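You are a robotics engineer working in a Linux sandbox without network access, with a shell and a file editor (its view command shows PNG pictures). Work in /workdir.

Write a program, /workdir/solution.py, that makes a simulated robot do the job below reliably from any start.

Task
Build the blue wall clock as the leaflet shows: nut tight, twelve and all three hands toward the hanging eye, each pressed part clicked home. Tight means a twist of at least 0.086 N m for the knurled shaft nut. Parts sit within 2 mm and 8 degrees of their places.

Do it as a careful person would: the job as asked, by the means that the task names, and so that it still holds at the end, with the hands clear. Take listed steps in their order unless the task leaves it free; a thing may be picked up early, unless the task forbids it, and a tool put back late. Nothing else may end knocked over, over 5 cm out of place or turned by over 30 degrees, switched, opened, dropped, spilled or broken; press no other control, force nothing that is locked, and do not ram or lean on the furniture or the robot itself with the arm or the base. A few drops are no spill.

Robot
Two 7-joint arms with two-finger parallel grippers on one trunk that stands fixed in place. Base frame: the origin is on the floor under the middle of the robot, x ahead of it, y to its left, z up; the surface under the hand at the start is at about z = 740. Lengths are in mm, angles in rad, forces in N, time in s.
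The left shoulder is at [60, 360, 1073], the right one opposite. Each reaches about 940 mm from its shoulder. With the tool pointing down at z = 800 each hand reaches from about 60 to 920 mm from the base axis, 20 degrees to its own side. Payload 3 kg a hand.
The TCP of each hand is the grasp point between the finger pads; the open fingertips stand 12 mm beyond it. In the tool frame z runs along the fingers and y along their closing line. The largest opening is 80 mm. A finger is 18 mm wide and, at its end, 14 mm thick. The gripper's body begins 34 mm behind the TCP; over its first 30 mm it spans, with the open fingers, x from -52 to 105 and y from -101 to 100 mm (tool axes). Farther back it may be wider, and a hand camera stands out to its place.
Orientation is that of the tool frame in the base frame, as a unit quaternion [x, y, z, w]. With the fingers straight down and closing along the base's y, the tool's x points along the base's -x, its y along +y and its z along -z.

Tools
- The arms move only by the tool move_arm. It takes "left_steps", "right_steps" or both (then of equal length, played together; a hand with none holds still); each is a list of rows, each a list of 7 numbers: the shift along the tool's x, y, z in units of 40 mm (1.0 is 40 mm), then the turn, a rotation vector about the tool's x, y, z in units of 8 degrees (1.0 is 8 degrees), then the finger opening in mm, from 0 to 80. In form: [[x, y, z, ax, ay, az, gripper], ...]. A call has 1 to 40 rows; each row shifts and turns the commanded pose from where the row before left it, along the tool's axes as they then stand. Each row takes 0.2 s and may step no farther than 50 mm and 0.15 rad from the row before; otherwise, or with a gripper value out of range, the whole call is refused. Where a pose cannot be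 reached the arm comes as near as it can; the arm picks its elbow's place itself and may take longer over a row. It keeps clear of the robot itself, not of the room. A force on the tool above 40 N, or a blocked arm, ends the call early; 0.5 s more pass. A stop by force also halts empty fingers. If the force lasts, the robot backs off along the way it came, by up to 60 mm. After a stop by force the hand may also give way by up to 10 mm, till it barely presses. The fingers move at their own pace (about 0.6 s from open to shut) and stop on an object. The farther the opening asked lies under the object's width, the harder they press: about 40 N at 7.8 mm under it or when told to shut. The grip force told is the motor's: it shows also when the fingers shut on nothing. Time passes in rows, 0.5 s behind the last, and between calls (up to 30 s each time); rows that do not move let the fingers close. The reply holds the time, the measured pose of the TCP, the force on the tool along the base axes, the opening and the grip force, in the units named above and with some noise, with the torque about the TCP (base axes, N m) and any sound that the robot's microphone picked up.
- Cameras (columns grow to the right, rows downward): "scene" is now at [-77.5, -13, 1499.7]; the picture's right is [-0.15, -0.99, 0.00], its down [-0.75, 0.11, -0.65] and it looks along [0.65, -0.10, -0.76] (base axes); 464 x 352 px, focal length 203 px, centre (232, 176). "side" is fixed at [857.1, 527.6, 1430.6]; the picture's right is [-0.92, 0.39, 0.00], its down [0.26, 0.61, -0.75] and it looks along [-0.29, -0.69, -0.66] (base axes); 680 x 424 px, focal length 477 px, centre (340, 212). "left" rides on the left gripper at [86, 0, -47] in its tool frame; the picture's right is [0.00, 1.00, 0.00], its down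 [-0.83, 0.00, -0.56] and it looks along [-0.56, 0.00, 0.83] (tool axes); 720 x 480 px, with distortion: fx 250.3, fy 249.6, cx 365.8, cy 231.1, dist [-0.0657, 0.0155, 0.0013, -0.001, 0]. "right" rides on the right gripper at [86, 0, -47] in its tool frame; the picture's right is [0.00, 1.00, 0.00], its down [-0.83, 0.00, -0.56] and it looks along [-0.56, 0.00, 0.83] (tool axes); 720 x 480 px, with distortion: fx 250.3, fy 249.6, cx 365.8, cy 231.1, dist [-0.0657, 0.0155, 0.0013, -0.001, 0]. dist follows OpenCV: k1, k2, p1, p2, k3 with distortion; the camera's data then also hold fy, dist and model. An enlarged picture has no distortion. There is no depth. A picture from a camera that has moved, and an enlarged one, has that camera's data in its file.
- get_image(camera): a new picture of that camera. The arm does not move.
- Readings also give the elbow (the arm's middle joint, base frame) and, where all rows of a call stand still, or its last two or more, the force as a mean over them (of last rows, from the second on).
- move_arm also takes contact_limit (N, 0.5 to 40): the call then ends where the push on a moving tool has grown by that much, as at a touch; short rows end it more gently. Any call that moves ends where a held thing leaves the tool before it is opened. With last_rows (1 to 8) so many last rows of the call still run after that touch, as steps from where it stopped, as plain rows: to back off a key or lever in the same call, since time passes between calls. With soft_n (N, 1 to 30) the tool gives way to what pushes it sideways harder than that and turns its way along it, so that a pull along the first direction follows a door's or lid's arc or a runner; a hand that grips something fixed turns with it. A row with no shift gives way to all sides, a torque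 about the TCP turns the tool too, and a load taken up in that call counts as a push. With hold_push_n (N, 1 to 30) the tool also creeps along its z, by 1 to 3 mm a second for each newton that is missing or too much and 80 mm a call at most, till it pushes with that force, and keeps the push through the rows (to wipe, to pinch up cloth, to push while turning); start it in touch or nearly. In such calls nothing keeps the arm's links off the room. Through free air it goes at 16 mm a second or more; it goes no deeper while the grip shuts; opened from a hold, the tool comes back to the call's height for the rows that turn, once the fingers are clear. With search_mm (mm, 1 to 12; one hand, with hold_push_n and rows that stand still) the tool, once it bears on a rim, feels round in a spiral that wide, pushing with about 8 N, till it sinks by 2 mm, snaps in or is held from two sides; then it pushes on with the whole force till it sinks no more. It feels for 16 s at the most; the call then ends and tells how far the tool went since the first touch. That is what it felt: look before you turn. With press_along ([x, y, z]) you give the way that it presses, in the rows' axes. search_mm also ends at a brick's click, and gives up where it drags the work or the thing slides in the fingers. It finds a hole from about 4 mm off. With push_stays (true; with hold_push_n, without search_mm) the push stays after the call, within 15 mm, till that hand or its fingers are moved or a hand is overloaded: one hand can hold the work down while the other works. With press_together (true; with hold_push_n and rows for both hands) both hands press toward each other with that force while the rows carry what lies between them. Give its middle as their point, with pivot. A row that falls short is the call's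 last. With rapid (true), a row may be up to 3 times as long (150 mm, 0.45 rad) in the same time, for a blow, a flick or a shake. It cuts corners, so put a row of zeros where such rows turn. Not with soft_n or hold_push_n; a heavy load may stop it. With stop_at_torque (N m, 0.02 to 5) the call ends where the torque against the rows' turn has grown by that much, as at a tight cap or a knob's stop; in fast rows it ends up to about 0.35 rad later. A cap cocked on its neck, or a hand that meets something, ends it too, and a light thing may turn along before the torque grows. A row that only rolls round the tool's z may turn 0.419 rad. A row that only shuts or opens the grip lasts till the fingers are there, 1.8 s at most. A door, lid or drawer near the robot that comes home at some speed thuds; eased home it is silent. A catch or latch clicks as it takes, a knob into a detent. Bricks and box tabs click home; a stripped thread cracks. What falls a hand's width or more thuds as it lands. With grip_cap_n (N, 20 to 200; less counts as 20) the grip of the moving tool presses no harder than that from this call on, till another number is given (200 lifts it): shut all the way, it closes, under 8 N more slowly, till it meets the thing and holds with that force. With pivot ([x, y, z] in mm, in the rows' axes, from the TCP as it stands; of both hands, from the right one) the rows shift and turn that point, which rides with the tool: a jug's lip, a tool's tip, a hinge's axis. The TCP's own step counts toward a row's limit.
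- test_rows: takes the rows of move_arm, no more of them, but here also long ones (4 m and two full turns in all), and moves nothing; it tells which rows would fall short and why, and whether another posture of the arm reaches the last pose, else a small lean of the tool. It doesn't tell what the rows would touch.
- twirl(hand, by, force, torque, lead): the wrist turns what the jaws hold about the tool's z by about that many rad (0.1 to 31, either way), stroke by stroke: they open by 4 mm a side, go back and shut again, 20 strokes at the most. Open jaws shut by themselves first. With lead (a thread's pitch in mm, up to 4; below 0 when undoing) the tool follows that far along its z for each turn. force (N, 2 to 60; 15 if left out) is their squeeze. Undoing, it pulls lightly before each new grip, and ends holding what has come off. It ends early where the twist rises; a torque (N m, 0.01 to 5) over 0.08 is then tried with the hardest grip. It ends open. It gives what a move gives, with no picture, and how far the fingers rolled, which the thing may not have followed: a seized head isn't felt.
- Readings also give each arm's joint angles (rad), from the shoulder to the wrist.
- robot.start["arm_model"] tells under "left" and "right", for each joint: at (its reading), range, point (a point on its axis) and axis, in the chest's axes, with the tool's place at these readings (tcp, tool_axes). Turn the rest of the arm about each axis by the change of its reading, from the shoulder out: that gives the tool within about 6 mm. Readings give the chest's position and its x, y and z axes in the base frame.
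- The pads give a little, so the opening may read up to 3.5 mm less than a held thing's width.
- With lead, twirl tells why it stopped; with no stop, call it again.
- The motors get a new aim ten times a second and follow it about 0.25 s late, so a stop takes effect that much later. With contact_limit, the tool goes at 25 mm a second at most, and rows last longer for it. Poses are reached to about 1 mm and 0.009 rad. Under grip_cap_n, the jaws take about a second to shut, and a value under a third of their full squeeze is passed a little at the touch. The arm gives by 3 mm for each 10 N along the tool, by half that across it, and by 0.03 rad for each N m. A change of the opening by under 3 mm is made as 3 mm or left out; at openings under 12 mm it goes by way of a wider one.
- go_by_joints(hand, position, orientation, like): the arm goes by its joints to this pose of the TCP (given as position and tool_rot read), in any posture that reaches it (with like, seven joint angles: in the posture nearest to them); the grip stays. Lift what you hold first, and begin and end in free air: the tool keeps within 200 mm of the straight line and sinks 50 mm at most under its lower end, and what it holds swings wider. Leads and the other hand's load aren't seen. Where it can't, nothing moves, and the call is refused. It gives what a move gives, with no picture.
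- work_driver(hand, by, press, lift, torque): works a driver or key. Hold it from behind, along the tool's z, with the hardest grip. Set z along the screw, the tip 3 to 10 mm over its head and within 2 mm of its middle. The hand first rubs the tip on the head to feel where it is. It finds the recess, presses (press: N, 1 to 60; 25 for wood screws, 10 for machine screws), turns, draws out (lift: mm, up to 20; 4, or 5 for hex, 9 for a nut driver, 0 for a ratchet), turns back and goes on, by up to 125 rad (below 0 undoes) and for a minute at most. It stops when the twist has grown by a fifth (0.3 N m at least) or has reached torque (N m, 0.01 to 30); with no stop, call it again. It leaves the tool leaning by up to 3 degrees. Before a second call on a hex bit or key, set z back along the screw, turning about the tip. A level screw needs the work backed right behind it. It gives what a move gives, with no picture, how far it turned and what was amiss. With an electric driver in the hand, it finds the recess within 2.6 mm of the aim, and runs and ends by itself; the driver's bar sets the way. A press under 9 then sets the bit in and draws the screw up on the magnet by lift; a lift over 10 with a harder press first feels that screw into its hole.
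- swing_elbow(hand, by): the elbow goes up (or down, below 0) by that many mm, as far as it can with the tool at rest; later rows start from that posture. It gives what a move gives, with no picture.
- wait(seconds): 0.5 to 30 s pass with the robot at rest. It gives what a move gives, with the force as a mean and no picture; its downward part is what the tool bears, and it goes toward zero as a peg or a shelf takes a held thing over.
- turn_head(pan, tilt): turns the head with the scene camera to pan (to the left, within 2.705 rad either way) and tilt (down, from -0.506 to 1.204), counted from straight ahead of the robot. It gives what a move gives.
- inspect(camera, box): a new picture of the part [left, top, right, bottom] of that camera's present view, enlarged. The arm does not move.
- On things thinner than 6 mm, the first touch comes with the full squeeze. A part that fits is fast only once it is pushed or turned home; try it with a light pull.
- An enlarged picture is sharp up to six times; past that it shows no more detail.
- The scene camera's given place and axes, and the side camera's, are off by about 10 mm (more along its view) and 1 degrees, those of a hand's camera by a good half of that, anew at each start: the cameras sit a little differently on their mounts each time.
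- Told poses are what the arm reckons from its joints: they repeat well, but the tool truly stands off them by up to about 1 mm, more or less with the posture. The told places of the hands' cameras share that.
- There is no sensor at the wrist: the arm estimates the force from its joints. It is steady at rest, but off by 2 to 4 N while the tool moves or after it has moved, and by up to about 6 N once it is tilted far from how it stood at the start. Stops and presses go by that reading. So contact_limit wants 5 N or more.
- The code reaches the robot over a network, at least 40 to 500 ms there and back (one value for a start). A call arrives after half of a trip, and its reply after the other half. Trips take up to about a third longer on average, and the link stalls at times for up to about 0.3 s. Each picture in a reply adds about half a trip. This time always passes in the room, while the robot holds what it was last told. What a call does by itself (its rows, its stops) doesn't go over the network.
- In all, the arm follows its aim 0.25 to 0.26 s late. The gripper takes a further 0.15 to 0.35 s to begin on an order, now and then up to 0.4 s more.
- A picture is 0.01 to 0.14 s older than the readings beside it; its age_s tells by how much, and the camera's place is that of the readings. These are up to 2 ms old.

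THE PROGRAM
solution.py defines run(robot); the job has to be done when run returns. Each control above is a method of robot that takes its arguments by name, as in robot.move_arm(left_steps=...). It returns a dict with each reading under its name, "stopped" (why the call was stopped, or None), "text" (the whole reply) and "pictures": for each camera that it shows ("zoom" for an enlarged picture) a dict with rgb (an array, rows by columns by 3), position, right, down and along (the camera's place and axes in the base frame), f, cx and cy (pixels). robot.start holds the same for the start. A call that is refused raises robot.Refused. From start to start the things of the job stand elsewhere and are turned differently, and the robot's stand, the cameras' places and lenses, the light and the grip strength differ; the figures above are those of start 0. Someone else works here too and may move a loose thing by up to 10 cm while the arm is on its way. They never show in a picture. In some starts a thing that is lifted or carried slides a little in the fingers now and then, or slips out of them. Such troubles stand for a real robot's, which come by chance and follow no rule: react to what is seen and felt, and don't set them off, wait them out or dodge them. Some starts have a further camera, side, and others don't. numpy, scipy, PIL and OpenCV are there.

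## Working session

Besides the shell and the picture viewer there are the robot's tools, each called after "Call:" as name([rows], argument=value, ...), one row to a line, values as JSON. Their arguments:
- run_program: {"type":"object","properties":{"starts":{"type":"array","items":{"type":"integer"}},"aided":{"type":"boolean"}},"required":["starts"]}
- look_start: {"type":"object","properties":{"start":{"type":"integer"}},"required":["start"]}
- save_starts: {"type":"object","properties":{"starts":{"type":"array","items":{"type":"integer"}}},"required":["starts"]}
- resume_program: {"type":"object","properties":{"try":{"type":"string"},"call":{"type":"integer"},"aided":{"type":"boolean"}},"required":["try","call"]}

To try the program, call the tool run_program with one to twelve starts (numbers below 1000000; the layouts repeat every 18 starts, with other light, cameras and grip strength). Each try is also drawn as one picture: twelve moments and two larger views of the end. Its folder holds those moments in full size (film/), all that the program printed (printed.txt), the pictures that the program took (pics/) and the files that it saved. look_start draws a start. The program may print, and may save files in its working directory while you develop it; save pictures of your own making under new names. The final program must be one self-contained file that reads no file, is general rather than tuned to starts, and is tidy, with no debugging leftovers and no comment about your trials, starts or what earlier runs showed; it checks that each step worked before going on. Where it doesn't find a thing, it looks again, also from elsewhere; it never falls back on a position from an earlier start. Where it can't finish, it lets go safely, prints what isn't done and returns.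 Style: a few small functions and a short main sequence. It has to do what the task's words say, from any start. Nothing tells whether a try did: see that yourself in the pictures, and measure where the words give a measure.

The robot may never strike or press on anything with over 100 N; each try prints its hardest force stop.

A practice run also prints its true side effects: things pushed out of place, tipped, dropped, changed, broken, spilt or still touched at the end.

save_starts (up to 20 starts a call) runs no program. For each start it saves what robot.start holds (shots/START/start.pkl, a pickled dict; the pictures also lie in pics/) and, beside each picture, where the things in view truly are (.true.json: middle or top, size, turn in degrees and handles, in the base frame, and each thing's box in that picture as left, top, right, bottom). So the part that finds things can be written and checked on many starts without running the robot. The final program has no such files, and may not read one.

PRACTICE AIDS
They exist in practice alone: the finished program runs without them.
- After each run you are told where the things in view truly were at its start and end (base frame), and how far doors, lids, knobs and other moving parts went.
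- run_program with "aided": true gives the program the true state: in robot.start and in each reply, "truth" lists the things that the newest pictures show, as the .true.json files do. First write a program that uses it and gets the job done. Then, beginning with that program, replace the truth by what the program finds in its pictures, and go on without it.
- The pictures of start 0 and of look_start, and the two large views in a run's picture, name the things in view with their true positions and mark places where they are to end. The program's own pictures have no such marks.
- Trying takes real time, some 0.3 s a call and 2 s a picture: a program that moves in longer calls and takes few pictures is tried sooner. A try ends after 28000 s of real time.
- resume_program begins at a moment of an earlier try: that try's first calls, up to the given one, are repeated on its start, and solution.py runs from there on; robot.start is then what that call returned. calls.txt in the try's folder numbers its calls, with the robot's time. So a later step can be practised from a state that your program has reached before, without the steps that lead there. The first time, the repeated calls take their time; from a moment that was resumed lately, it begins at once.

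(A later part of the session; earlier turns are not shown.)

```bash
cd /workdir && wc -l src/* && cat src/a_*.py src/b_vision.py src/b_where.py
```

```text
   76 src/a_geom.py
  189 src/b_vision.py
   47 src/b_where.py
  113 src/c_models.py
  100 src/c_parts.py
  166 src/d_arm.py
  162 src/e_bench.py
  253 src/f_steps.py
  109 src/z_debug.py
 1215 total
"""Builds the blue wall clock as its leaflet shows.

Each part is found roughly by its colour and then exactly by fitting a model of its edges to an
enlarged picture of a hand camera. The same fit on the fingers tells how that camera is mounted.
Lengths are in mm, angles in degrees, poses are 4 x 4 matrices. A part's own frame has z up and
y toward twelve o'clock.
"""
import collections
import contextlib
import dataclasses
import itertools
import math
import re

import cv2
import numpy as np
from scipy import ndimage
from scipy.spatial.transform import Rotation


class Trouble(Exception):
    """A step did not work."""


class Missing(Trouble):
    """A part is not where it was."""


class Stuck(Exception):
    """The job cannot go on."""


# ---------------------------------------------------------------- poses

def pose(x=0.0, y=0.0, z=0.0, yaw=0.0, pitch=0.0, roll=0.0):
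    m = np.eye(4)
    m[:3, :3] = Rotation.from_euler('ZYX', [yaw, pitch, roll], degrees=True).as_matrix()
    m[:3, 3] = x, y, z
    return m


inv = np.linalg.inv
norm = np.linalg.norm


def carry(m, points):
    return np.asarray(points, float) @ m[:3, :3].T + m[:3, 3]


def wrap(angle, period=360.0):
    return (angle + period / 2) % period - period / 2


def yaw_of(m):
    return math.degrees(math.atan2(-m[0, 1], m[1, 1]))


def lean_of(m):
    return math.degrees(math.acos(min(1.0, abs(m[2, 2]))))


def level(m):
    return pose(*m[:3, 3], yaw_of(m))


def unrolled(m):
    return pose(*m[:3, 3], math.degrees(math.atan2(m[1, 0], m[0, 0])), -math.degrees(math.asin(m[2, 0])))


def raised(m, dz):
    return pose(z=dz) @ m


def tool_down(point, yaw):
    """The tool pose at a point with the fingers down; at yaw 0 its camera looks ahead."""
    return pose(*point, yaw, 180)


# ---------------------------------------------------------------- edge models and their fit
# A model is an array with a row for each point of an edge: place, tangent, and the colour that
# the left of the tangent has more of than the right (ANY: unknown).

ANY = (0.0, 0.0, 0.0)
LIGHT = (0.58, 0.58, 0.58)
DARK = (-0.58, -0.58, -0.58)
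PALE = (0.2, 0.5, 0.85)
RED = (0.75, -0.45, -0.45)
GREEN = (-0.7, 0.7, 0.0)
GOLD = (0.7, 0.45, -0.55)


def line(a, b, colour=ANY, gap=1.0):
    a, b = np.array(a, float), np.array(b, float)
    n = max(2, round(norm(b - a) / gap))
    places = a + np.outer(np.linspace(0.12, 0.88, n), b - a)
    return np.c_[places, np.tile([*(b - a) / norm(b - a), *colour], (n, 1))]


def outline(corners, z, colour=ANY, gap=1.0):
    """A level polygon, its corners counter-clockwise; the colour is that of its inside."""
    pairs = zip(corners, [*corners[1:], corners[0]])
    return np.vstack([line((*a, z), (*b, z), colour, gap) for a, b in pairs])


def circle(radius, z, colour=ANY, n=40, at=(0, 0), middle=0.0, span=360.0):
    """A level circle, or an arc about the direction middle; the colour is that of its inside."""
    a = np.radians(middle + span * ((np.arange(n) + 0.5) / n - 0.5))
    c, s = np.cos(a), np.sin(a)
    return np.c_[at[0] + radius * c, at[1] + radius * s, np.full(n, z), -s, c, np.zeros(n),
                 np.tile(colour, (n, 1))]


def bearing(eye, at=(0, 0)):
    return math.degrees(math.atan2(eye[1] - at[1], eye[0] - at[0]))


def disc(radius, bottom, top, eye, colour, n=16):
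    """The outline of an upright cylinder as seen from the eye."""
    return np.vstack([circle(radius, top, colour, n, middle=bearing(eye) + 180, span=165),
                      circle(radius, bottom, colour, n, middle=bearing(eye), span=165)])


def mirrored(edges):
    """The edges and their image across the y axis."""
    return np.vstack([edges, edges * [-1, 1, 1, 1, -1, -1, 1, 1, 1]])


def placed(m, edges):
    return np.c_[carry(m, edges[:, :3]), edges[:, 3:6] @ m[:3, :3].T, edges[:, 6:]]


class View:
    """A picture without distortion, taken from the hand at a pose of the tool."""

    def __init__(self, picture, tool, mount, opening=None):
        self.rgb = cv2.GaussianBlur(picture['rgb'].astype(np.float32), (0, 0), 0.7)
        self.f = picture['f']
        self.centre = np.array([picture['cx'], picture['cy']]) - 0.5
        self.camera = tool @ mount
        self.eye = self.camera[:3, 3]
        self.tool, self.opening = tool, opening

    def pixels(self, points):
        q = (np.asarray(points, float) - self.eye) @ self.camera[:3, :3]
        return self.centre + self.f * q[..., :2] / np.maximum(q[..., 2:], 1.0)

    def scale(self, point):
        """Pixels to the mm at a point."""
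        return self.f / max(20.0, (point - self.eye) @ self.camera[:3, 2])

    def shows(self, uv, margin=3):
        size = np.array(self.rgb.shape[1::-1])
        return ((uv > margin) & (uv < size - 1 - margin)).all(-1)

    def clear(self, points):
        """Which of the points the fingers do not hide."""
        if self.opening is None:
            return np.ones(len(points), bool)
        eye, points = carry(inv(self.tool), self.eye), carry(inv(self.tool), points)
        hidden = np.zeros(len(points), bool)
        for x in (9, 3, -3, -9):
            share = (x - eye[0]) / np.minimum(points[:, 0] - eye[0], -1e-3)
            _, y, z = (eye + share[:, None] * (points - eye)).T
            beside = np.abs(y) - self.opening / 2
            hidden |= (share < 1.01) & (z < 12.5) & (beside > -0.4) & (beside < 15.5 + (-6 - z).clip(0) * 0.8)
        return ~hidden

    def sample(self, uv, image=None):
        flat = uv.reshape(len(uv), -1, 2).astype(np.float32)
        image = self.rgb if image is None else image
        values = cv2.remap(image, flat, None, cv2.INTER_LINEAR, borderMode=cv2.BORDER_REPLICATE)
        return values.reshape(*uv.shape[:-1], -1)

    def edges(self, model, m):
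        """The edges of a model at a pose that the picture can show."""
        edges = placed(m, model(carry(inv(m), self.eye)))
        seen = self.clear(edges[:, :3]) & self.shows(self.pixels(edges[:, :3]))
        return edges[seen] if seen.mean() > 0.2 else edges

    def project(self, edges):
        """Pixels of the edge points, and the unit normals to the left of their tangents."""
        uv = self.pixels(edges[..., :3])
        along = self.pixels(edges[..., :3] + 0.05 * edges[..., 3:6]) - uv
        along /= norm(along, axis=-1, keepdims=True) + 1e-9
        return uv, along[..., ::-1] * [1, -1]

    def edge_offsets(self, edges, reach):
        """For each edge point: pixels to the picture's edge along its normal, and its strength."""
        uv, normal = self.project(edges)
        steps = np.arange(-math.ceil(reach) - 2, math.ceil(reach) + 3)
        across = uv[:, None] + steps[:, None] * normal[:, None]
        along = normal[:, None, ::-1] * [1, -1]
        profile = sum(self.sample(across + k * along) for k in (-2, 0, 2)) / 3
        rise = contrast(profile[:, 2:] - profile[:, :-2], edges[:, None, 6:])
        before, peak, after = rise[:, :-2], rise[:, 1:-1], rise[:, 2:]
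        merit = np.sqrt(peak.clip(0)) * np.exp(-0.7 * (steps[2:-2] / reach) ** 2)
        pick = np.arange(len(uv)), (merit * (peak >= before) * (peak >= after)).argmax(1)
        before, peak, after = before[pick], peak[pick], after[pick]
        fraction = 0.5 * (after - before) / np.maximum(2 * peak - before - after, 1e-3)
        strength = ((peak - 3) / 7).clip(0, 1) * (peak >= before) * (peak >= after) * self.shows(uv)
        return steps[2:-2][pick[1]] + fraction.clip(-1, 1), strength, uv, normal

    def scan(self, model, poses, step):
        """How well a model's edges lie on the picture's at each of many poses, a step apart."""
        blur = max(1.0, 0.45 * step * self.scale(poses[len(poses) // 2][:3, 3]))
        soft = cv2.GaussianBlur(self.rgb, (0, 0), blur) * blur * 2.5
        dv, du = np.gradient(soft, axis=(0, 1))
        scores = []
        for _, group in itertools.groupby(poses, key=lambda m: m[:3, :3].round(3).tobytes()):
            group = np.array(list(group))
            middle = group[len(group) // 2]
            edges = self.edges(model, middle)
            edges = edges[::1 + len(edges) // 160]
            normal = self.project(edges)[1]
            uv = self.pixels(edges[:, :3] + (group[:, None, :3, 3] - middle[:3, 3]))
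            rise = contrast(self.sample(uv, du) * normal[:, :1] + self.sample(uv, dv) * normal[:, 1:], edges[:, 6:])
            scores.append((rise / (np.abs(rise) + 25) * self.shows(uv)).mean(1))
        return np.concatenate(scores)


def contrast(change, colour):
    return np.where(colour.any(-1), (change * colour).sum(-1), 0.8 * norm(change, axis=-1))


def fit(sights, start, slack, reach=2.0):
    """Moves a pose till the models lie on the edges of their views; sights are (view, model).

    A model is a function of the camera's place in the part's frame. slack is how far the pose
    may be expected to move: x, y, z, and the turns about these. Returns the pose and the share
    of the edge points that the pictures bear out.
    """
    m, moved = start.copy(), np.zeros(6)
    prior = np.diag(1 / (np.r_[slack[:3], np.radians(slack[3:])] + 1e-5) ** 2)
    for shrink in (1, 1, 0.6, 0.6, 0.35, 0.35, 0.2, 0, 0, 0):
        rows, errors, weights, agree = [], [], [], []
        for view, model in sights:
            edges = view.edges(model, m)
            scale = view.scale(edges[:, :3].mean(0))
            width = max(3.0, reach * shrink * scale)
            offset, strength, uv, normal = view.edge_offsets(edges, width)
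            slope = np.stack([((view.pixels(edges[:, :3] + d) - uv) * normal).sum(1) * 100
                              for d in np.eye(3) / 100], 1)
            rows.append(np.c_[slope, np.cross(edges[:, :3] - m[:3, 3], slope)])
            errors.append(offset)
            weights.append(strength / (1 + (offset / (0.33 * width)) ** 2) ** 2 / (0.33 * width) ** 2)
            agree.append((strength > 0.3) & (np.abs(offset) < max(1.3, 0.12 * scale)))
        rows, errors, weights = np.vstack(rows), np.concatenate(errors), np.concatenate(weights)
        step = np.linalg.solve(rows.T * weights @ rows + prior, rows.T * weights @ errors - prior @ moved)
        moved += step
        m[:3, 3] += step[:3]
        m[:3, :3] = Rotation.from_rotvec(step[3:]).as_matrix() @ m[:3, :3]
    return m, np.concatenate(agree).mean()


def locate(sights, guess, within, slack, turns=(np.eye(4),), step=1.0):
    """Searches so many mm along x, y and z around a guess, with these turns, and fits the best."""
    axes = [np.arange(-round(w / step), round(w / step) + 1) * step for w in within]
    shifts = np.array(list(itertools.product(*axes)))
    poses = np.repeat([guess @ turn for turn in turns], len(shifts), 0)
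    poses[:, :3, 3] += np.tile(shifts, (len(turns), 1))
    tried = []
    for m in poses[np.argsort(-sum(view.scan(model, poses, step) for view, model in sights))[:200]]:
        if all(norm(m[:3, 3] - t[:3, 3]) > 2.1 * step or norm(m[:3, :3] - t[:3, :3]) > 0.3 for t in tried):
            tried.append(m)
    return max((fit(sights, m, slack, 1.5 * step) for m in tried[:4]), key=lambda found: found[1])


# ---------------------------------------------------------------- colour patches and their search
# A tint is log(red / green), log(blue / green) and the log of the brightness over the mat's.

BROWN = [(0.4, -0.28, -0.4), (0.39, -0.32, -0.05)]
BLUE = [(-0.24, 0.61, -0.07)]
BLACK = [(0.05, -0.06, -0.65), (0.05, -0.06, -0.35)]
LEAF = [(-0.5, -0.4, 0.1)]
SCARLET = [(1.2, -0.18, 0.05), (0.9, -0.22, 0.05), (0.6, -0.15, 0.4)]
WHITE = [(0.05, -0.09, 0.95)]
BRASS = [(0.24, -0.8, 0.55), (0.05, -0.65, 0.9), (0.25, -1.1, 0.4)]

Patch = collections.namedtuple('Patch', 'tints radius hole start end', defaults=(0, (0, 0), None))


def patch_weights(patch, points):
    """A patch is what lies within its radius of a point or line; it counts against its surroundings."""
    way = np.subtract(patch.end or patch.start, patch.start)
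    share = ((points - patch.start) @ way / max(way @ way, 1e-9)).clip(0, 1)
    distance = norm(points - patch.start - share[..., None] * way, axis=-1)
    inside = (distance >= patch.hole) & (distance <= patch.radius)
    around = (distance > patch.radius + 2) & (distance < patch.radius * 1.2 + 7) | (distance < patch.hole - 2)
    return inside / inside.sum() - around / around.sum()


def likely_poses(view, part, centre, radius):
    """Where a part's patches match the picture, within a radius of a centre and at its height: (score, pose)."""
    pitch = 1.0 if radius < 200 else 1.5
    grid = lambda half: np.dstack(np.meshgrid(*[np.arange(-(half // pitch), half // pitch + 1) * pitch] * 2))
    floor, window = grid(radius) + centre[:2], grid(part.size + 15)
    uv = view.pixels(np.dstack([floor, np.full(floor.shape[:2], centre[2] + part.top)]))
    logs, shown = np.log(view.sample(uv) + 6), view.shows(uv)
    grey = shown & (np.ptp(logs, axis=-1) < 0.2) & (floor[..., 0] > centre[0])
    usual = np.percentile(logs[grey], 40) if grey.any() else logs.mean()
    tints = np.dstack([logs[..., 0] - logs[..., 1], logs[..., 2] - logs[..., 1], logs.mean(-1) - usual])
    alike = lambda tint: np.exp(-(((tints - tint) / (0.2, 0.25, 0.45)) ** 2).sum(-1)) * shown
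    turns = np.arange(0, 360, 10 if len(part.patches) > 1 else 360)
    scores = 1.0
    for patch in part.patches:
        likeness = np.max([alike(tint) for tint in patch.tints], 0).astype(np.float32)
        kernels = [patch_weights(patch, window @ pose(yaw=turn)[:2, :2]) for turn in turns]
        matches = np.array([cv2.filter2D(likeness, -1, kernel) for kernel in kernels])
        scores = scores * (matches.clip(0) + 0.03) ** (1 / len(part.patches))
    best = scores.max(0)
    peaks = np.argwhere((best == ndimage.maximum_filter(best, 21)) & (best > 0.13))
    return [(best[i, j], pose(*floor[i, j], centre[2], turns[scores[:, i, j].argmax()])) for i, j in peaks]
```

```bash
cd /workdir && cat src/c_*.py src/d_*.py
```

```text
# ---------------------------------------------------------------- the things' shapes

def fingers(opening):
    """The edges of both fingers, in the tool's frame."""
    one = placed(pose(y=opening / 2), np.vstack([
        line((8.95, 9.43, -6), (8.75, 9.5, 9.6), DARK), line((9.2, 14.18, -6), (8.7, 14.3, 9.6), LIGHT, 2),
        line((6.9, 9, 10.83), (5.85, 0.5, 11.38), DARK), line((-8.7, 8.03, -6.37), (9, 8.03, -6.37), DARK, 1.2),
        line((-8.7, 0, -5.86), (-8.7, 8, -6.06), DARK), line((8.3, 23.58, -18), (9.8, 15.18, -6), DARK, 2)]))
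    return lambda eye: np.vstack([one, one * [1, -1, 1, -1, 1, -1, 1, 1, 1]])


def block(left, right, front, back, bottom, top, eye, colour, gap):
    """The outline of an upright box: the foot of each side that faces the eye, else its top."""
    corners = [(left, front), (right, front), (right, back), (left, back), (left, front)]
    faces = eye[1] < front, eye[0] > right, eye[1] > back, eye[0] < left
    return np.vstack([line((*a, bottom if seen else top), (*b, bottom if seen else top), colour, gap)
                      for a, b, seen in zip(corners, corners[1:], faces)])


def behind_wall(edges, eye, radius, top):
    """Leaves out the edges that a round wall hides."""
    share = ((top - edges[:, 2:3]) / (eye[2] - edges[:, 2:3])).clip(0, 1)
    return edges[norm(edges[:, :2] + share * (eye[:2] - edges[:, :2]), axis=1) < radius - 0.5]


def case_outside(eye):
    return np.vstack([circle(67.9, 23, ANY, 30, middle=bearing(eye) + 180, span=200),
                      circle(10.9, 21.5, GOLD, 20, (0, 85.5), 90, 240)])


def case_edges(eye):
    ribs = [(-31.6, -28.6, -27, 27), (28.6, 31.6, -27, 27), (-27, 27, -31.6, -28.6), (-27, -9, 28.6, 31.6),
            (9, 27, 28.6, 31.6)]
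    inside = np.vstack([mirrored(circle(2.13, 22, DARK, 8, (38.1, 38.15))),
                        *(block(*rib, 5.7, 11.9, eye, LIGHT, 5) for rib in ribs)])
    return np.vstack([case_outside(eye), circle(62.2, 23, DARK, 40), behind_wall(inside, eye, 62.2, 23)])


def movement_edges(eye):
    arm = [(3.98, 0.91), (0.91, 0.91), (0.91, 3.98)]
    plus = [(20.83 + x * c - y * s, -3.81 + x * s + y * c) for c, s in ((1, 0), (0, 1), (-1, 0), (0, -1))
            for x, y in arm]
    return np.vstack([
        outline(plus, 17.5, LIGHT), outline([(-24.48, -4.49), (-18.61, -4.49), (-18.61, -1.69), (-24.48, -1.69)], 17.5, LIGHT, 0.7),
        line((-7, 16.68, 17.5), (-1, 16.68, 17.5), LIGHT), line((1, 16.68, 17.5), (7, 16.68, 17.5), LIGHT),
        line((-2.46, 20, 17.5), (-2.46, 26, 17.5), LIGHT), line((-4.44, 24, 17.5), (-4.44, 20, 17.5), LIGHT),
        circle(4, 17.5, GOLD, 10, middle=bearing(eye), span=160),
        outline([(-27.8, -10.85), (27.8, -10.85), (27.8, 27.8), (-27.8, 27.8)], 17.5, ANY, 6)])


def battery_edges(eye):
    """Its x axis runs toward the yellow plus end."""
    near = math.atan2(eye[2], eye[1])
    half = math.acos(min(1.0, 7.1 / math.hypot(eye[1], eye[2])))
    side = lambda x, a: (x, 7.1 * math.cos(near + a), 7.1 * math.sin(near + a))
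    ring = lambda x, colour, seen=True: placed(pose(x, yaw=90, roll=90), circle(
        6.95, 0, colour, 16, middle=math.degrees(near) + (0 if seen else 180), span=120))
    sleeves = (-24, 8.9, GREEN), (8.9, 23, GOLD)
    flanks = [line(side(b, -half), side(a, -half), colour, 2) for a, b, colour in sleeves]
    flanks += [line(side(a, half), side(b, half), colour, 2) for a, b, colour in sleeves]
    return np.vstack([*flanks, ring(8.9, (0.9, 0.4, -0.1)), ring(-25, ANY, eye[0] > -25), ring(23.8, ANY, eye[0] < 23.8)])


def rubber_edges(eye):
    return np.vstack([disc(11, 0, 1.7, eye, RED), circle(4.55, 1.7, tuple(-np.array(RED)), 10, middle=bearing(eye), span=140)])


def brass_edges(eye):
    return np.vstack([disc(9.95, 0, 0.6, eye, ANY), circle(4.6, 0.6, ANY, 10, middle=bearing(eye), span=140)])


def nut_edges(eye):
    return np.vstack([circle(8.6, 5.5, ANY, 16, middle=bearing(eye) + 180, span=150), circle(4.3, 5.5, ANY, 20)])


def dial_edges(eye):
    """Its origin lies in the face."""
    tick = outline([(-1.08, 49.33), (1.08, 49.33), (1.08, 57.13), (-1.08, 57.13)], 0, LIGHT, 2)
    ring = np.vstack([circle(5.15, 0, LIGHT, 8, (0, 51.08), -90, 220), circle(1.8, 0, DARK, 6, (0, 51.08))])
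    marks = [placed(pose(yaw=30 * hour), tick if hour % 3 else ring) for hour in range(12)]
    for x, y in ((18.7, 32), (-2.8, 37), (-21.5, 32.3), (-15.7, 32.3), (-35, 18.7)):
        marks += [line((x + 0.8, y - 2.5, 0), (x + 0.8, y + 2.5, 0), LIGHT, 1.2),
                  line((x - 0.8, y + 1.5, 0), (x - 0.8, y - 2.5, 0), LIGHT, 1.2)]
    return np.vstack([behind_wall(np.vstack(marks), eye, 63.7, 20.25), circle(62.1, 20.25, DARK, 24),
                      circle(63.7, 20.25, ANY, 12, middle=bearing(eye) + 180, span=160)])


def stud_edges(eye):
    """Its origin lies in its top."""
    near = bearing(eye)
    steep = eye[2] > 1.3 * norm(eye[:2])
    return np.vstack([circle(4.32, 0, ANY, 24), circle(5.53, -5.7, ANY, 12, middle=near, span=150),
                      circle(5.53, -1.25, ANY, 24 if steep else 12, middle=near, span=360 if steep else 170)])


def hand_edges(radius, height, bore, blade, colour):
    """A hand with its hub's foot at the origin; blade is the right half of its outline."""
    half = np.vstack([line((*a, 0.8), (*b, 0.8), colour, 3) for a, b in zip(blade, blade[1:])])
    hole = circle(bore, height, ANY, 12 if bore else 0)
    return lambda eye: np.vstack([disc(radius, 0, height, eye, colour), hole, mirrored(half)])


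short_edges = hand_edges(6.05, 2.75, 2.8, [(2.82, 9), (4.08, 25.1), (0, 35.1)], PALE)
long_edges = hand_edges(5.34, 2.8, 1.92, [(2.08, 9), (3.14, 37.5), (0, 52.6)], PALE)
sweep_edges = hand_edges(4.35, 3.5, 0, [(0.74, 9), (1.14, 38.2), (0, 56.8)], RED)


def bezel_edges(eye):
    lugs = np.vstack([block(a, b, -3.5, 3.5, 1.5, 13.8, eye, GOLD, 2) for a, b in ((-82.7, -68), (68, 82.7))])
    return np.vstack([circle(67.6, 12.5, GOLD, 48), circle(59.46, 13, tuple(-np.array(GOLD)), 48),
                      lugs[np.abs(lugs[:, 0]) > 69]])


# ---------------------------------------------------------------- the kit

TABLE = 740.0
FACE = 25.7

Grip = collections.namedtuple('Grip', 'pose opening width')


def grips(places, opening, width):
    """Grips at places (x, y, z, yaw of the tool), each with the hand either way round."""
    return [Grip(tool_down(place[:3], place[3] + turn), opening, width) for place in places for turn in (0, 180)]


def on_wall(radius, z, angles):
    return [(*carry(pose(yaw=angle), (radius, 0, z)), angle + 90) for angle in angles]


@dataclasses.dataclass(eq=False)
class Part:
    name: str
    edges: object
    patches: list
    rest: float             # height of its origin over the table where it lies ready
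    top: float              # height of its patches over its origin
    grips: list
    seat: np.ndarray        # its pose in the finished clock's case
    hover: float = 0.0      # so far over its seat it is clear of everything
    rim: float = 0.0        # no higher over its seat it has entered
    push: tuple = ()        # where on it the fingertips press it home, and their opening
    period: int = 360       # turned by so much it is the same; 0 if it is round
    margin: float = 58.0    # the room that it, or what it lies on, takes on the table
    squeeze: float = 200.0
    tight: bool = False     # it is felt into its seat and pressed home in the fingers
    clicks: bool = True
    rolls: bool = False
    doubt: float = 0.0      # it may lie so much higher or lower than thought, and then also aslant
    pose: np.ndarray = None
    source: np.ndarray = None
    inside: bool = False
    home: bool = False
    sounds: list = dataclasses.field(default_factory=list)

    def __post_init__(self):
        self.outline = self.edges(np.array([0.0, -1.0, 300.0]))[:, :3]
        self.size = norm(self.outline[:, :2], axis=1).max()
        self.twins = [pose(yaw=angle) for angle in range(0, 360, self.period or 15)]

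    def distance(self, point):
        """How far beside the part a point lies."""
        hull = cv2.convexHull(carry(self.pose, self.outline)[:, :2].astype(np.float32))
        return -cv2.pointPolygonTest(hull, (float(point[0]), float(point[1])), True)

    def ways_in(self, frame):
        """The poses in which it is right in a clock at this pose."""
        return [frame @ self.seat @ twin for twin in self.twins[:1 if self.seat[:2, 3].any() else None]]

    def slack(self, side=2.0):
        """How far a fit may move it: along x, y and z, and about these."""
        spread, tilt = self.doubt / 5, 5 * bool(self.doubt)
        return side + spread, side + spread, 1.5 + spread, tilt, tilt, 2 if self.period else 0


def kit():
    """The parts in the leaflet's order."""
    hub = lambda width: grips([(0, 0, 12.3, 90)], 24, width)
    ring = dict(rest=19, period=0, clicks=False)
    washer = dict(ring, top=1, rim=4.5, squeeze=20)
    hand = dict(rest=19.8, top=0.8, rim=2.4, tight=True)
    return [
        Part('case', case_edges, [Patch(BROWN, 64)], 0, 14, grips(on_wall(65, 25, (0, -90, 180)), 18, 4.4), np.eye(4)),
        Part('movement', movement_edges,
             [Patch(BLACK, 27), Patch(WHITE, 4, 0, (0, 21), (0, 33)), Patch(WHITE, 3, 0, (21, -4)),
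              Patch(WHITE, 2.5, 0, (-21.5, -3))], 0, 17, grips([(0, 0, 30, 0), (0, 0, 30, 90)], 24, 6.7),
             pose(z=4.3), hover=11, rim=3.5, push=((0, 0, 17.5), 13), margin=45),
        Part('battery', battery_edges, [Patch(LEAF, 6, 0, (-19, 0), (3, 0)), Patch(BRASS, 6.5, 0, (16.5, 0))], 11, 3,
             grips([(15.5, 0, 9, 0), (-15.5, 0, 9, 0)], 24, 12.9) + grips([(0, 3, 11, 90), (0, -3, 11, 90)], 62, 49),
             pose(0, -18.2, 12.6), hover=20, rim=14.5, push=((0, -2.3, 7), 0), margin=30, rolls=True,
             doubt=6),
        Part('rubber washer', rubber_edges, [Patch(SCARLET, 10.5, 4.5)], grips=grips([(0, 0, 10, 0)], 30, 20.7),
             seat=pose(z=21.8), hover=22, push=((0, 0, 1.7), 11), **washer),
        Part('dial', dial_edges, [Patch(BLUE, 62)], 14, 8,
             grips(on_wall(62.9, 21.25, [a for a in range(0, 360, 30) if a % 90]), 14, 1.2), pose(z=FACE),
             hover=19, rim=2.5, push=((0, 0, 0), 14), margin=66, clicks=False),
        Part('brass washer', brass_edges, [Patch(BRASS + WHITE, 9.5, 4.5)], grips=grips([(0, 0, 10, 0)], 30, 18.6),
             seat=pose(z=FACE + 0.2), hover=18, push=((0, 0, 0.6), 11), **washer),
        Part('nut', nut_edges, [Patch(WHITE, 8.5, 4.3)], top=5, grips=grips([(0, 0, 13.5, 0)], 28, 16.3),
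             seat=pose(z=FACE + 0.8), hover=17.5, rim=6.3, **ring),
        *(Part(f'stud at {hour}', stud_edges, [Patch(BRASS + WHITE, 5)], 27, 0, grips([(0, -4.5, 8.2, 90)], 22, 8.9),
               pose(yaw=-30 * hour) @ pose(0, 51.05, FACE + 5.7), hover=8, rim=3, push=((0, -4.5, 0), 0), period=0)
          for hour in (12, 3, 6, 9)),
        Part('short hand', short_edges, [Patch(WHITE, 3.5, 0, (0, 7), (0, 28)), Patch(WHITE, 6, 2.5)],
             grips=hub(10.4), seat=pose(z=FACE + 7.8), hover=11.5, push=((0, 0, 2.5), 7.5), **hand),
        Part('long hand', long_edges, [Patch(WHITE, 2.6, 0, (0, 7), (0, 46)), Patch(WHITE, 5.3, 2)],
             grips=hub(8.9), seat=pose(z=FACE + 11.1), hover=8.5, push=((0, 0, 2.5), 5.5), **hand),
        Part('sweep hand', sweep_edges, [Patch(SCARLET, 1.3, 0, (0, 6), (0, 48)), Patch(SCARLET, 4.3)],
             grips=hub(7.4), seat=pose(z=FACE + 15.3), hover=5, push=((0, 0, 3.3), 0), **hand),
        Part('bezel', bezel_edges, [Patch(BRASS, 67, 60)], 0.5, 12, grips([(78.5, 0, 15, 0)], 20, 7.4),
             pose(z=FACE + 9.2), hover=15, rim=5, push=((0, 0, 13), 60), period=180, margin=84)]


# ---------------------------------------------------------------- the arms

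CAMERA = pose(86.2, 0, -47.4, pitch=-34.27) @ pose(yaw=90)
REACH = 790.0
CRAMPED = 285.0
TIP = 12.0


class Arm:
    """One arm with its hand camera; grasp is the pose of what it holds, in the tool's frame."""

    def __init__(self, robot, side):
        self.robot, self.side = robot, side
        self.shoulder = np.array([60.0, 360.0 if side == 'left' else -360.0])
        self.lens = robot.start['pictures'][side]
        self.mount = CAMERA
        self.opening = 80.0
        self.sounds = []
        self.grasp, self.held_width = None, 0.0
        self.read(robot.start)

    def hear(self, reply):
        self.sounds += re.findall('snap|click|pop', ' '.join(re.findall('heard.*', reply['text'])))
        return reply

    def read(self, reply):
        get = lambda name: np.array(reply[f'{self.side}_{name}'], float)
        self.tool = pose(*get('position'))
        self.tool[:3, :3] = Rotation.from_quat(get('tool_rot')).as_matrix()
        self.force, self.width = get('force'), float(get('gripper_width'))
        return self.hear(reply)

    def play(self, rows, **options):
        """Tells whether the rows ran to their end."""
        rows = [[*map(float, row), self.opening] for row in rows]
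        reply = self.read(self.robot.move_arm(**{f'{self.side}_steps': rows}, **options))
        if self.grasp is not None and (not self.holds() or 'left the tool' in reply['text']):
            raise Missing('it has left the fingers')
        return not reply['stopped']

    def move(self, *goals, step=40.0, **options):
        """Moves through the goals in rows of at most a step; tells whether it went all the way."""
        rows = []
        for here, goal in zip((self.tool, *goals), goals):
            shift = goal[:3, 3] - here[:3, 3]
            turn = Rotation.from_matrix(here[:3, :3].T @ goal[:3, :3]).as_rotvec()
            n = max(1, math.ceil(norm(shift) / step), math.ceil(norm(turn) / 0.14))
            for k in range(n):
                axes = here[:3, :3] @ Rotation.from_rotvec(turn * k / n).as_matrix()
                rows.append(np.r_[shift @ axes / n / 40, np.degrees(turn) / n / 8])
        return all(self.play(rows[first:first + 40], **options) for first in range(0, len(rows), 40))

    def stay(self, seconds, **options):
        self.play(np.zeros((round(seconds / 0.2), 6)), **options)

    def lift(self, height, step=25.0):
        self.move(raised(self.tool, height), step=step)

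    def lower(self, depth, step=1.5, limit=6):
        """Goes down till it touches something."""
        return not self.move(raised(self.tool, -depth), step=step, contact_limit=limit)

    def span(self, m):
        return norm(m[:2, 3] - self.shoulder)

    def twist(self, m):
        """The wrist's angle at a pose of the tool."""
        return wrap(yaw_of(m) - bearing(m[:3, 3], self.shoulder) + 45) - 45

    def effort(self, m):
        """How awkward a pose of the tool is; it should not lean to the side where the hand is long."""
        twist, span = self.twist(m), self.span(m)
        beyond = span > REACH or span < 235 or not -205 < twist < 115
        return 0.02 * span + max(0, span - 740, CRAMPED - span) + 0.1 * abs(twist) + 150 * (m[2, 0] < -0.1) + 1000 * beyond

    def near(self, m, reach=REACH - 15):
        """The pose nearest to this one that is well within reach."""
        return pose(*(m[:2, 3] - self.shoulder) * (np.clip(self.span(m), CRAMPED, reach) / self.span(m) - 1)) @ m

    def travel(self, goal, height=TABLE + 100):
        """Goes up, across and down to a goal, turning the wrist the way it has room."""
        height = max(height, min(self.tool[2, 3], goal[2, 3]))
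        ends = [np.r_[m[:2, 3], max(height, m[2, 3]), self.twist(m)] for m in (self.tool, goal)]
        way = [self.near(tool_down(p[:3], p[3] + bearing(p, self.shoulder)), REACH) for p in np.linspace(*ends, 4)]
        if norm(ends[0] - ends[1]) < 60:
            way = [way[0], way[-1]]
        if not self.move(*way[int(self.tool[2, 3] > height - 1):], goal, step=45) or norm((self.tool - goal)[:3, 3]) > 15:
            raise Trouble(f'the {self.side} arm did not get through')

    def park(self):
        self.travel(tool_down((420, math.copysign(520, self.shoulder[1]), TABLE + 340), 0), TABLE + 220)

    def settle(self, goal, point=(0, 0, 0)):
        """Corrects till a point of the tool is where it would be at the goal."""
        for _ in range(3):
            miss = carry(goal, point) - carry(self.tool, point)
            if np.abs(miss).max() < 0.6:
                break
            self.move(pose(*0.8 * miss * (np.abs(miss) > 0.5)) @ self.tool)

    def grip(self, opening, **options):
        self.opening = min(80.0, float(opening))
        self.stay(0.6 if opening else 1.0, **options)

    def holds(self):
        return self.grasp is not None and 0.4 * self.held_width < self.width < self.held_width + 2.5

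    def press(self):
        """Presses down ever harder, giving way sideways, till something clicks or the arm stops."""
        inward = (self.shoulder - self.tool[:2, 3]) / self.span(self.tool)
        for _ in range(9):
            depth = 2.3 if self.force[2] < 31 else 7.0
            give = 0.15 * self.force[:2] + 0.12 * depth * inward
            if self.sounds or not self.move(pose(*give, -depth) @ self.tool, step=2.5):
                break

    def ease(self):
        """Takes the load off the tool."""
        self.stay(0.2)
        for _ in range(3):
            if self.force[2] > 4:
                self.move(pose(*0.15 * self.force[:2], 0.3 * self.force[2]) @ self.tool, step=4)

    def release(self, gap=6.0):
        self.grasp = None
        self.ease()
        self.grip(self.width + gap)
        self.lift(35)

    def look(self, points, margin):
        """An enlarged picture of some points and so many mm around them."""
        q = carry(inv(self.tool @ self.mount), points)
        slopes = q[:, :2] / q[:, 2:].clip(20)
        k1, k2 = self.lens['dist'][:2]
        r2 = (slopes ** 2).sum(1, keepdims=True).clip(0, 3)
        uv = self.lens['f'] * slopes * (1 + k1 * r2 + k2 * r2 ** 2) + [self.lens['cx'], self.lens['cy']]
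        low, high = uv.min(0).clip(0, [720, 480]), uv.max(0).clip(0, [720, 480])
        half = (high - low) / 2 + margin * self.lens['f'] / q[:, 2].clip(20).mean()
        half = np.array([1.5, 1.0]) * np.clip(max(half / [1.5, 1.0]), 30, 240)
        centre = ((low + high) / 2).clip(half, [720, 480] - half)
        return self.picture(np.r_[centre - half, centre + half])

    def picture(self, box=(0, 0, 720, 480)):
        zoom = self.hear(self.robot.inspect(camera=self.side, box=[round(v) for v in box]))['pictures']['zoom']
        axes = Rotation.from_matrix(np.c_[zoom['right'], zoom['down'], zoom['along']]).as_matrix()
        self.tool = self.tool.copy()
        self.tool[:3, :3] = axes @ CAMERA[:3, :3].T
        return zoom

    def view(self, picture):
        return View(picture, self.tool, self.mount, self.width)

    def calibrate(self):
        """Finds the camera's true place on the hand from pictures of the fingers."""
        sights = []
        for opening in (16, 50, 80):
            self.grip(opening)
            self.stay(0.2)
            picture = self.picture([250 - opening, 250 - opening / 8, 470 + opening, 420 + opening * 0.7])
            sights.append((View(picture, np.eye(4), CAMERA), fingers(self.width)))
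        rough, _ = locate(sights[1:2], np.eye(4), (14, 14, 18), (3, 3, 3, 0.5, 0.5, 0.5), step=2)
        found, agree = fit(sights, rough, (3, 3, 3, 1, 1, 1), 1.5)
        self.mount = inv(found) @ CAMERA
        return agree > 0.6
```

```bash
cd /workdir && cat src/e_*.py
```

```text
# ---------------------------------------------------------------- looking

SURE = 0.45
SURVEY = 'case', 'dial', 'battery', 'rubber', 'brass', 'nut', 'movement', 'long', 'sweep', 'short', 'stud', 'bezel'
LOOKOUTS = (0, 0), (-130, 0), (0, 220), (0, -220), (100, 0)


def around(limit, pitch):
    return np.arange(-round(limit / pitch), round(limit / pitch) + 1) * pitch


def see(arm, part, guess, within, turn=5.0, depth=0.0, side=2.0):
    """Looks for a part so many mm and degrees around a guess: its pose, how sure that is, and the sight."""
    view = arm.view(arm.look(carry(guess, part.outline), within + 5))
    step = 2.0 if part.size > 25 and within > 4 else 1.0
    ray = carry(inv(guess), view.eye)
    nearer = around(part.doubt * (within > 4) / abs(ray[2]), step / part.size)
    slants = around(30 * (part.rolls and within > 4), 10)
    turns = [pose(*share * ray, yaw, slant) for yaw in around(min(turn, part.period / 2), math.degrees(2 * step / part.size))
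             for slant in slants for share in nearer]
    m, agree = locate([(view, part.edges)], guess, (within, within, depth), part.slack(side), turns, step)
    return unrolled(m) if part.rolls else m, agree, (view, part.edges)


def see_in_hand(arm, part):
    """Finds anew how a part lies in the fingers."""
    view = View(arm.look(carry(arm.tool @ arm.grasp, part.outline), 8), np.eye(4), arm.mount, arm.width)
    slack = 1.5 if part.size > 25 else 0.1, 2, 1.5, part.size / 25, part.size / 25, 2 if part.period else 0
    grasp, agree = fit([(view, part.edges)], arm.grasp, slack, 1.5)
    if agree < SURE + 0.2:
        swings = [inv(arm.grasp) @ pose(pitch=angle) @ arm.grasp for angle in around(15, 3)]
        slid, better = locate([(view, part.edges)], arm.grasp, (4, 1, 5), slack, swings)
        if better > max(SURE, agree) + 0.15:
            grasp, agree = slid, better
    if agree > SURE - 0.1:
        arm.grasp = grasp


def overlook(arm, part, m, yaw):
    """Brings the camera over a part at a pose, the tool at this yaw."""
    points = carry(m, part.outline)
    centre = (points.min(0) + points.max(0)) / 2
    radius = norm(points - centre, axis=1).max()
    arm.travel(arm.near(raised(tool_down(centre, yaw), 55 + 0.75 * radius) @ pose(x=0.3 * radius - 62)))


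def seek(arm, part, near, known):
    """Looks for a part from one lookout after another, first near a point; not on the known parts."""
    for offset in LOOKOUTS:
        centre = near + (*offset, 0)
        arm.travel(arm.near(tool_down((*centre[:2], TABLE + 270), 0) @ pose(pitch=15), 640))
        for radius in (130, 330):
            view = arm.view(arm.look([centre], radius))
            found = [(score / (1 + (norm(m[:3, 3] - near) / 400) ** 2), m)
                     for score, m in likely_poses(view, part, centre, radius)
                     if all(other.distance(m[:2, 3]) > 6 for other in known)]
            for _, guess in sorted(found, key=lambda pair: -pair[0])[:3]:
                m, agree, _ = see(arm, part, guess, 14 if part.size > 60 else 6, 12 if len(part.patches) > 1 else 180)
                if agree > SURE + 0.15:
                    return m
    raise Stuck(f'the {part.name} is not to be seen')


# ---------------------------------------------------------------- the bench

Plan = collections.namedtuple('Plan', 'cost arm grip first last')


class Bench:
    """The arms, the parts, and the clock as far as it is built."""

    def __init__(self, robot):
        self.arms = [Arm(robot, 'left'), Arm(robot, 'right')]
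        self.parts = kit()
        self.case, self.movement, _, _, self.dial = self.parts[:5]
        self.case.inside = True
        self.built = [self.case]

    def use(self, arm):
        """One arm works at a time; the other waits aside."""
        if arm is not self.arm:
            self.arm.park()
        self.arm = arm
        return arm

    def loose(self):
        return [part for part in self.parts if not part.inside]

    def mark(self):
        """The part that the clock is found by."""
        return self.dial if self.dial.inside else self.movement if self.movement.home else self.case

    def seat(self, part):
        return self.case.pose @ part.seat

    def survey(self):
        for arm in self.arms[::-1]:
            if not any(arm.calibrate() for _ in range(3)):
                raise Stuck(f'the {arm.side} camera does not show its fingers')
        self.arms[1].park()
        near, known = (620, 60), []
        for part in sorted(self.parts, key=lambda part: SURVEY.index(part.name.split()[0])):
            part.pose = part.source = seek(self.arm, part, np.r_[near, TABLE + part.rest], known)
            near = part.pose[:2, 3]
            known.append(part)

    def find_again(self, part):
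        """Seeks a part that has been moved or has fallen, be it into the clock."""
        for other in self.built[1:]:
            other.pose = self.seat(other)
        part.doubt = 22
        alike = [other for other in self.built if other.edges is part.edges or 'hand' in other.name]
        part.pose = seek(self.arm, part, np.r_[part.pose[:2, 3], TABLE + 20], alike)

    def see_clock(self, within, turn=5.0, turned=0.0, earlier=None):
        """Finds the clock anew from where the camera is, with the help of an earlier sight; returns its own."""
        mark = self.mark()
        m, agree, sight = see(self.arm, mark, self.seat(mark) @ pose(yaw=turned), within, turn)
        if agree > SURE - 0.1:
            self.case.pose = (fit([earlier, sight], m, mark.slack(), 1)[0] if earlier else m) @ inv(mark.seat)
            return sight

    def find_clock(self, yaw):
        """Looks down on the clock, the tool at this yaw to it, and seeks it if it has been moved."""
        mark = self.mark()
        for _ in range(3):
            overlook(self.arm, mark, self.seat(mark), yaw_of(self.case.pose) + yaw)
            sight = self.see_clock(8)
            if sight:
                return sight
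            self.case.pose = seek(self.arm, mark, self.seat(mark)[:3, 3], []) @ inv(mark.seat)
        raise Stuck('the clock is not to be seen')

    def crowded(self, part, tool, opening):
        """Whether the fingers would come down on another part."""
        tips = carry(tool, list(itertools.product((-7, 7), np.outer((-1, 1), opening / 2 + np.array([2, 12])).flat, [TIP])))
        others = [other for other in self.loose() + [self.case] * (not part.inside) if other is not part]
        return any(other.distance(tip) < 6 for other in others if norm((other.pose - tool)[:2, 3]) < 150 for tip in tips)

    def plan(self, part, frame, tried=()):
        """The easiest way to take a part to its seat in a clock at this pose."""
        options = []
        for arm, grip in itertools.product(self.arms, part.grips):
            effort = lambda m: arm.effort(m @ grip.pose)
            first = min((part.pose @ twin for twin in part.twins), key=effort)
            last = min(part.ways_in(frame), key=effort)
            cost = effort(first) + effort(last) + grip.opening + 8 * (arm is not self.arm)
            cost += 300 * self.crowded(part, first @ grip.pose, grip.opening)
            cost += sum(60 * (grip.opening == other.opening) + 60 * np.allclose(grip.pose[:3, 3], other.pose[:3, 3])
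                        for other in tried)
            options.append(Plan(cost, arm, grip, first, last))
        return min(options, key=lambda option: option.cost)

    def has_room(self, frame):
        """Whether the clock could stand at this pose, clear of loose parts and of the boards and stands."""
        points = carry(frame, self.case.outline)[:, :2]
        things = [(part.pose, part.margin) for part in self.loose()]
        things += [(part.source, part.margin) for part in self.built[1:] if part.rest > 12]
        return all(norm(points - m[:2, 3], axis=1).min() > margin + 8 for m, margin in things)
```

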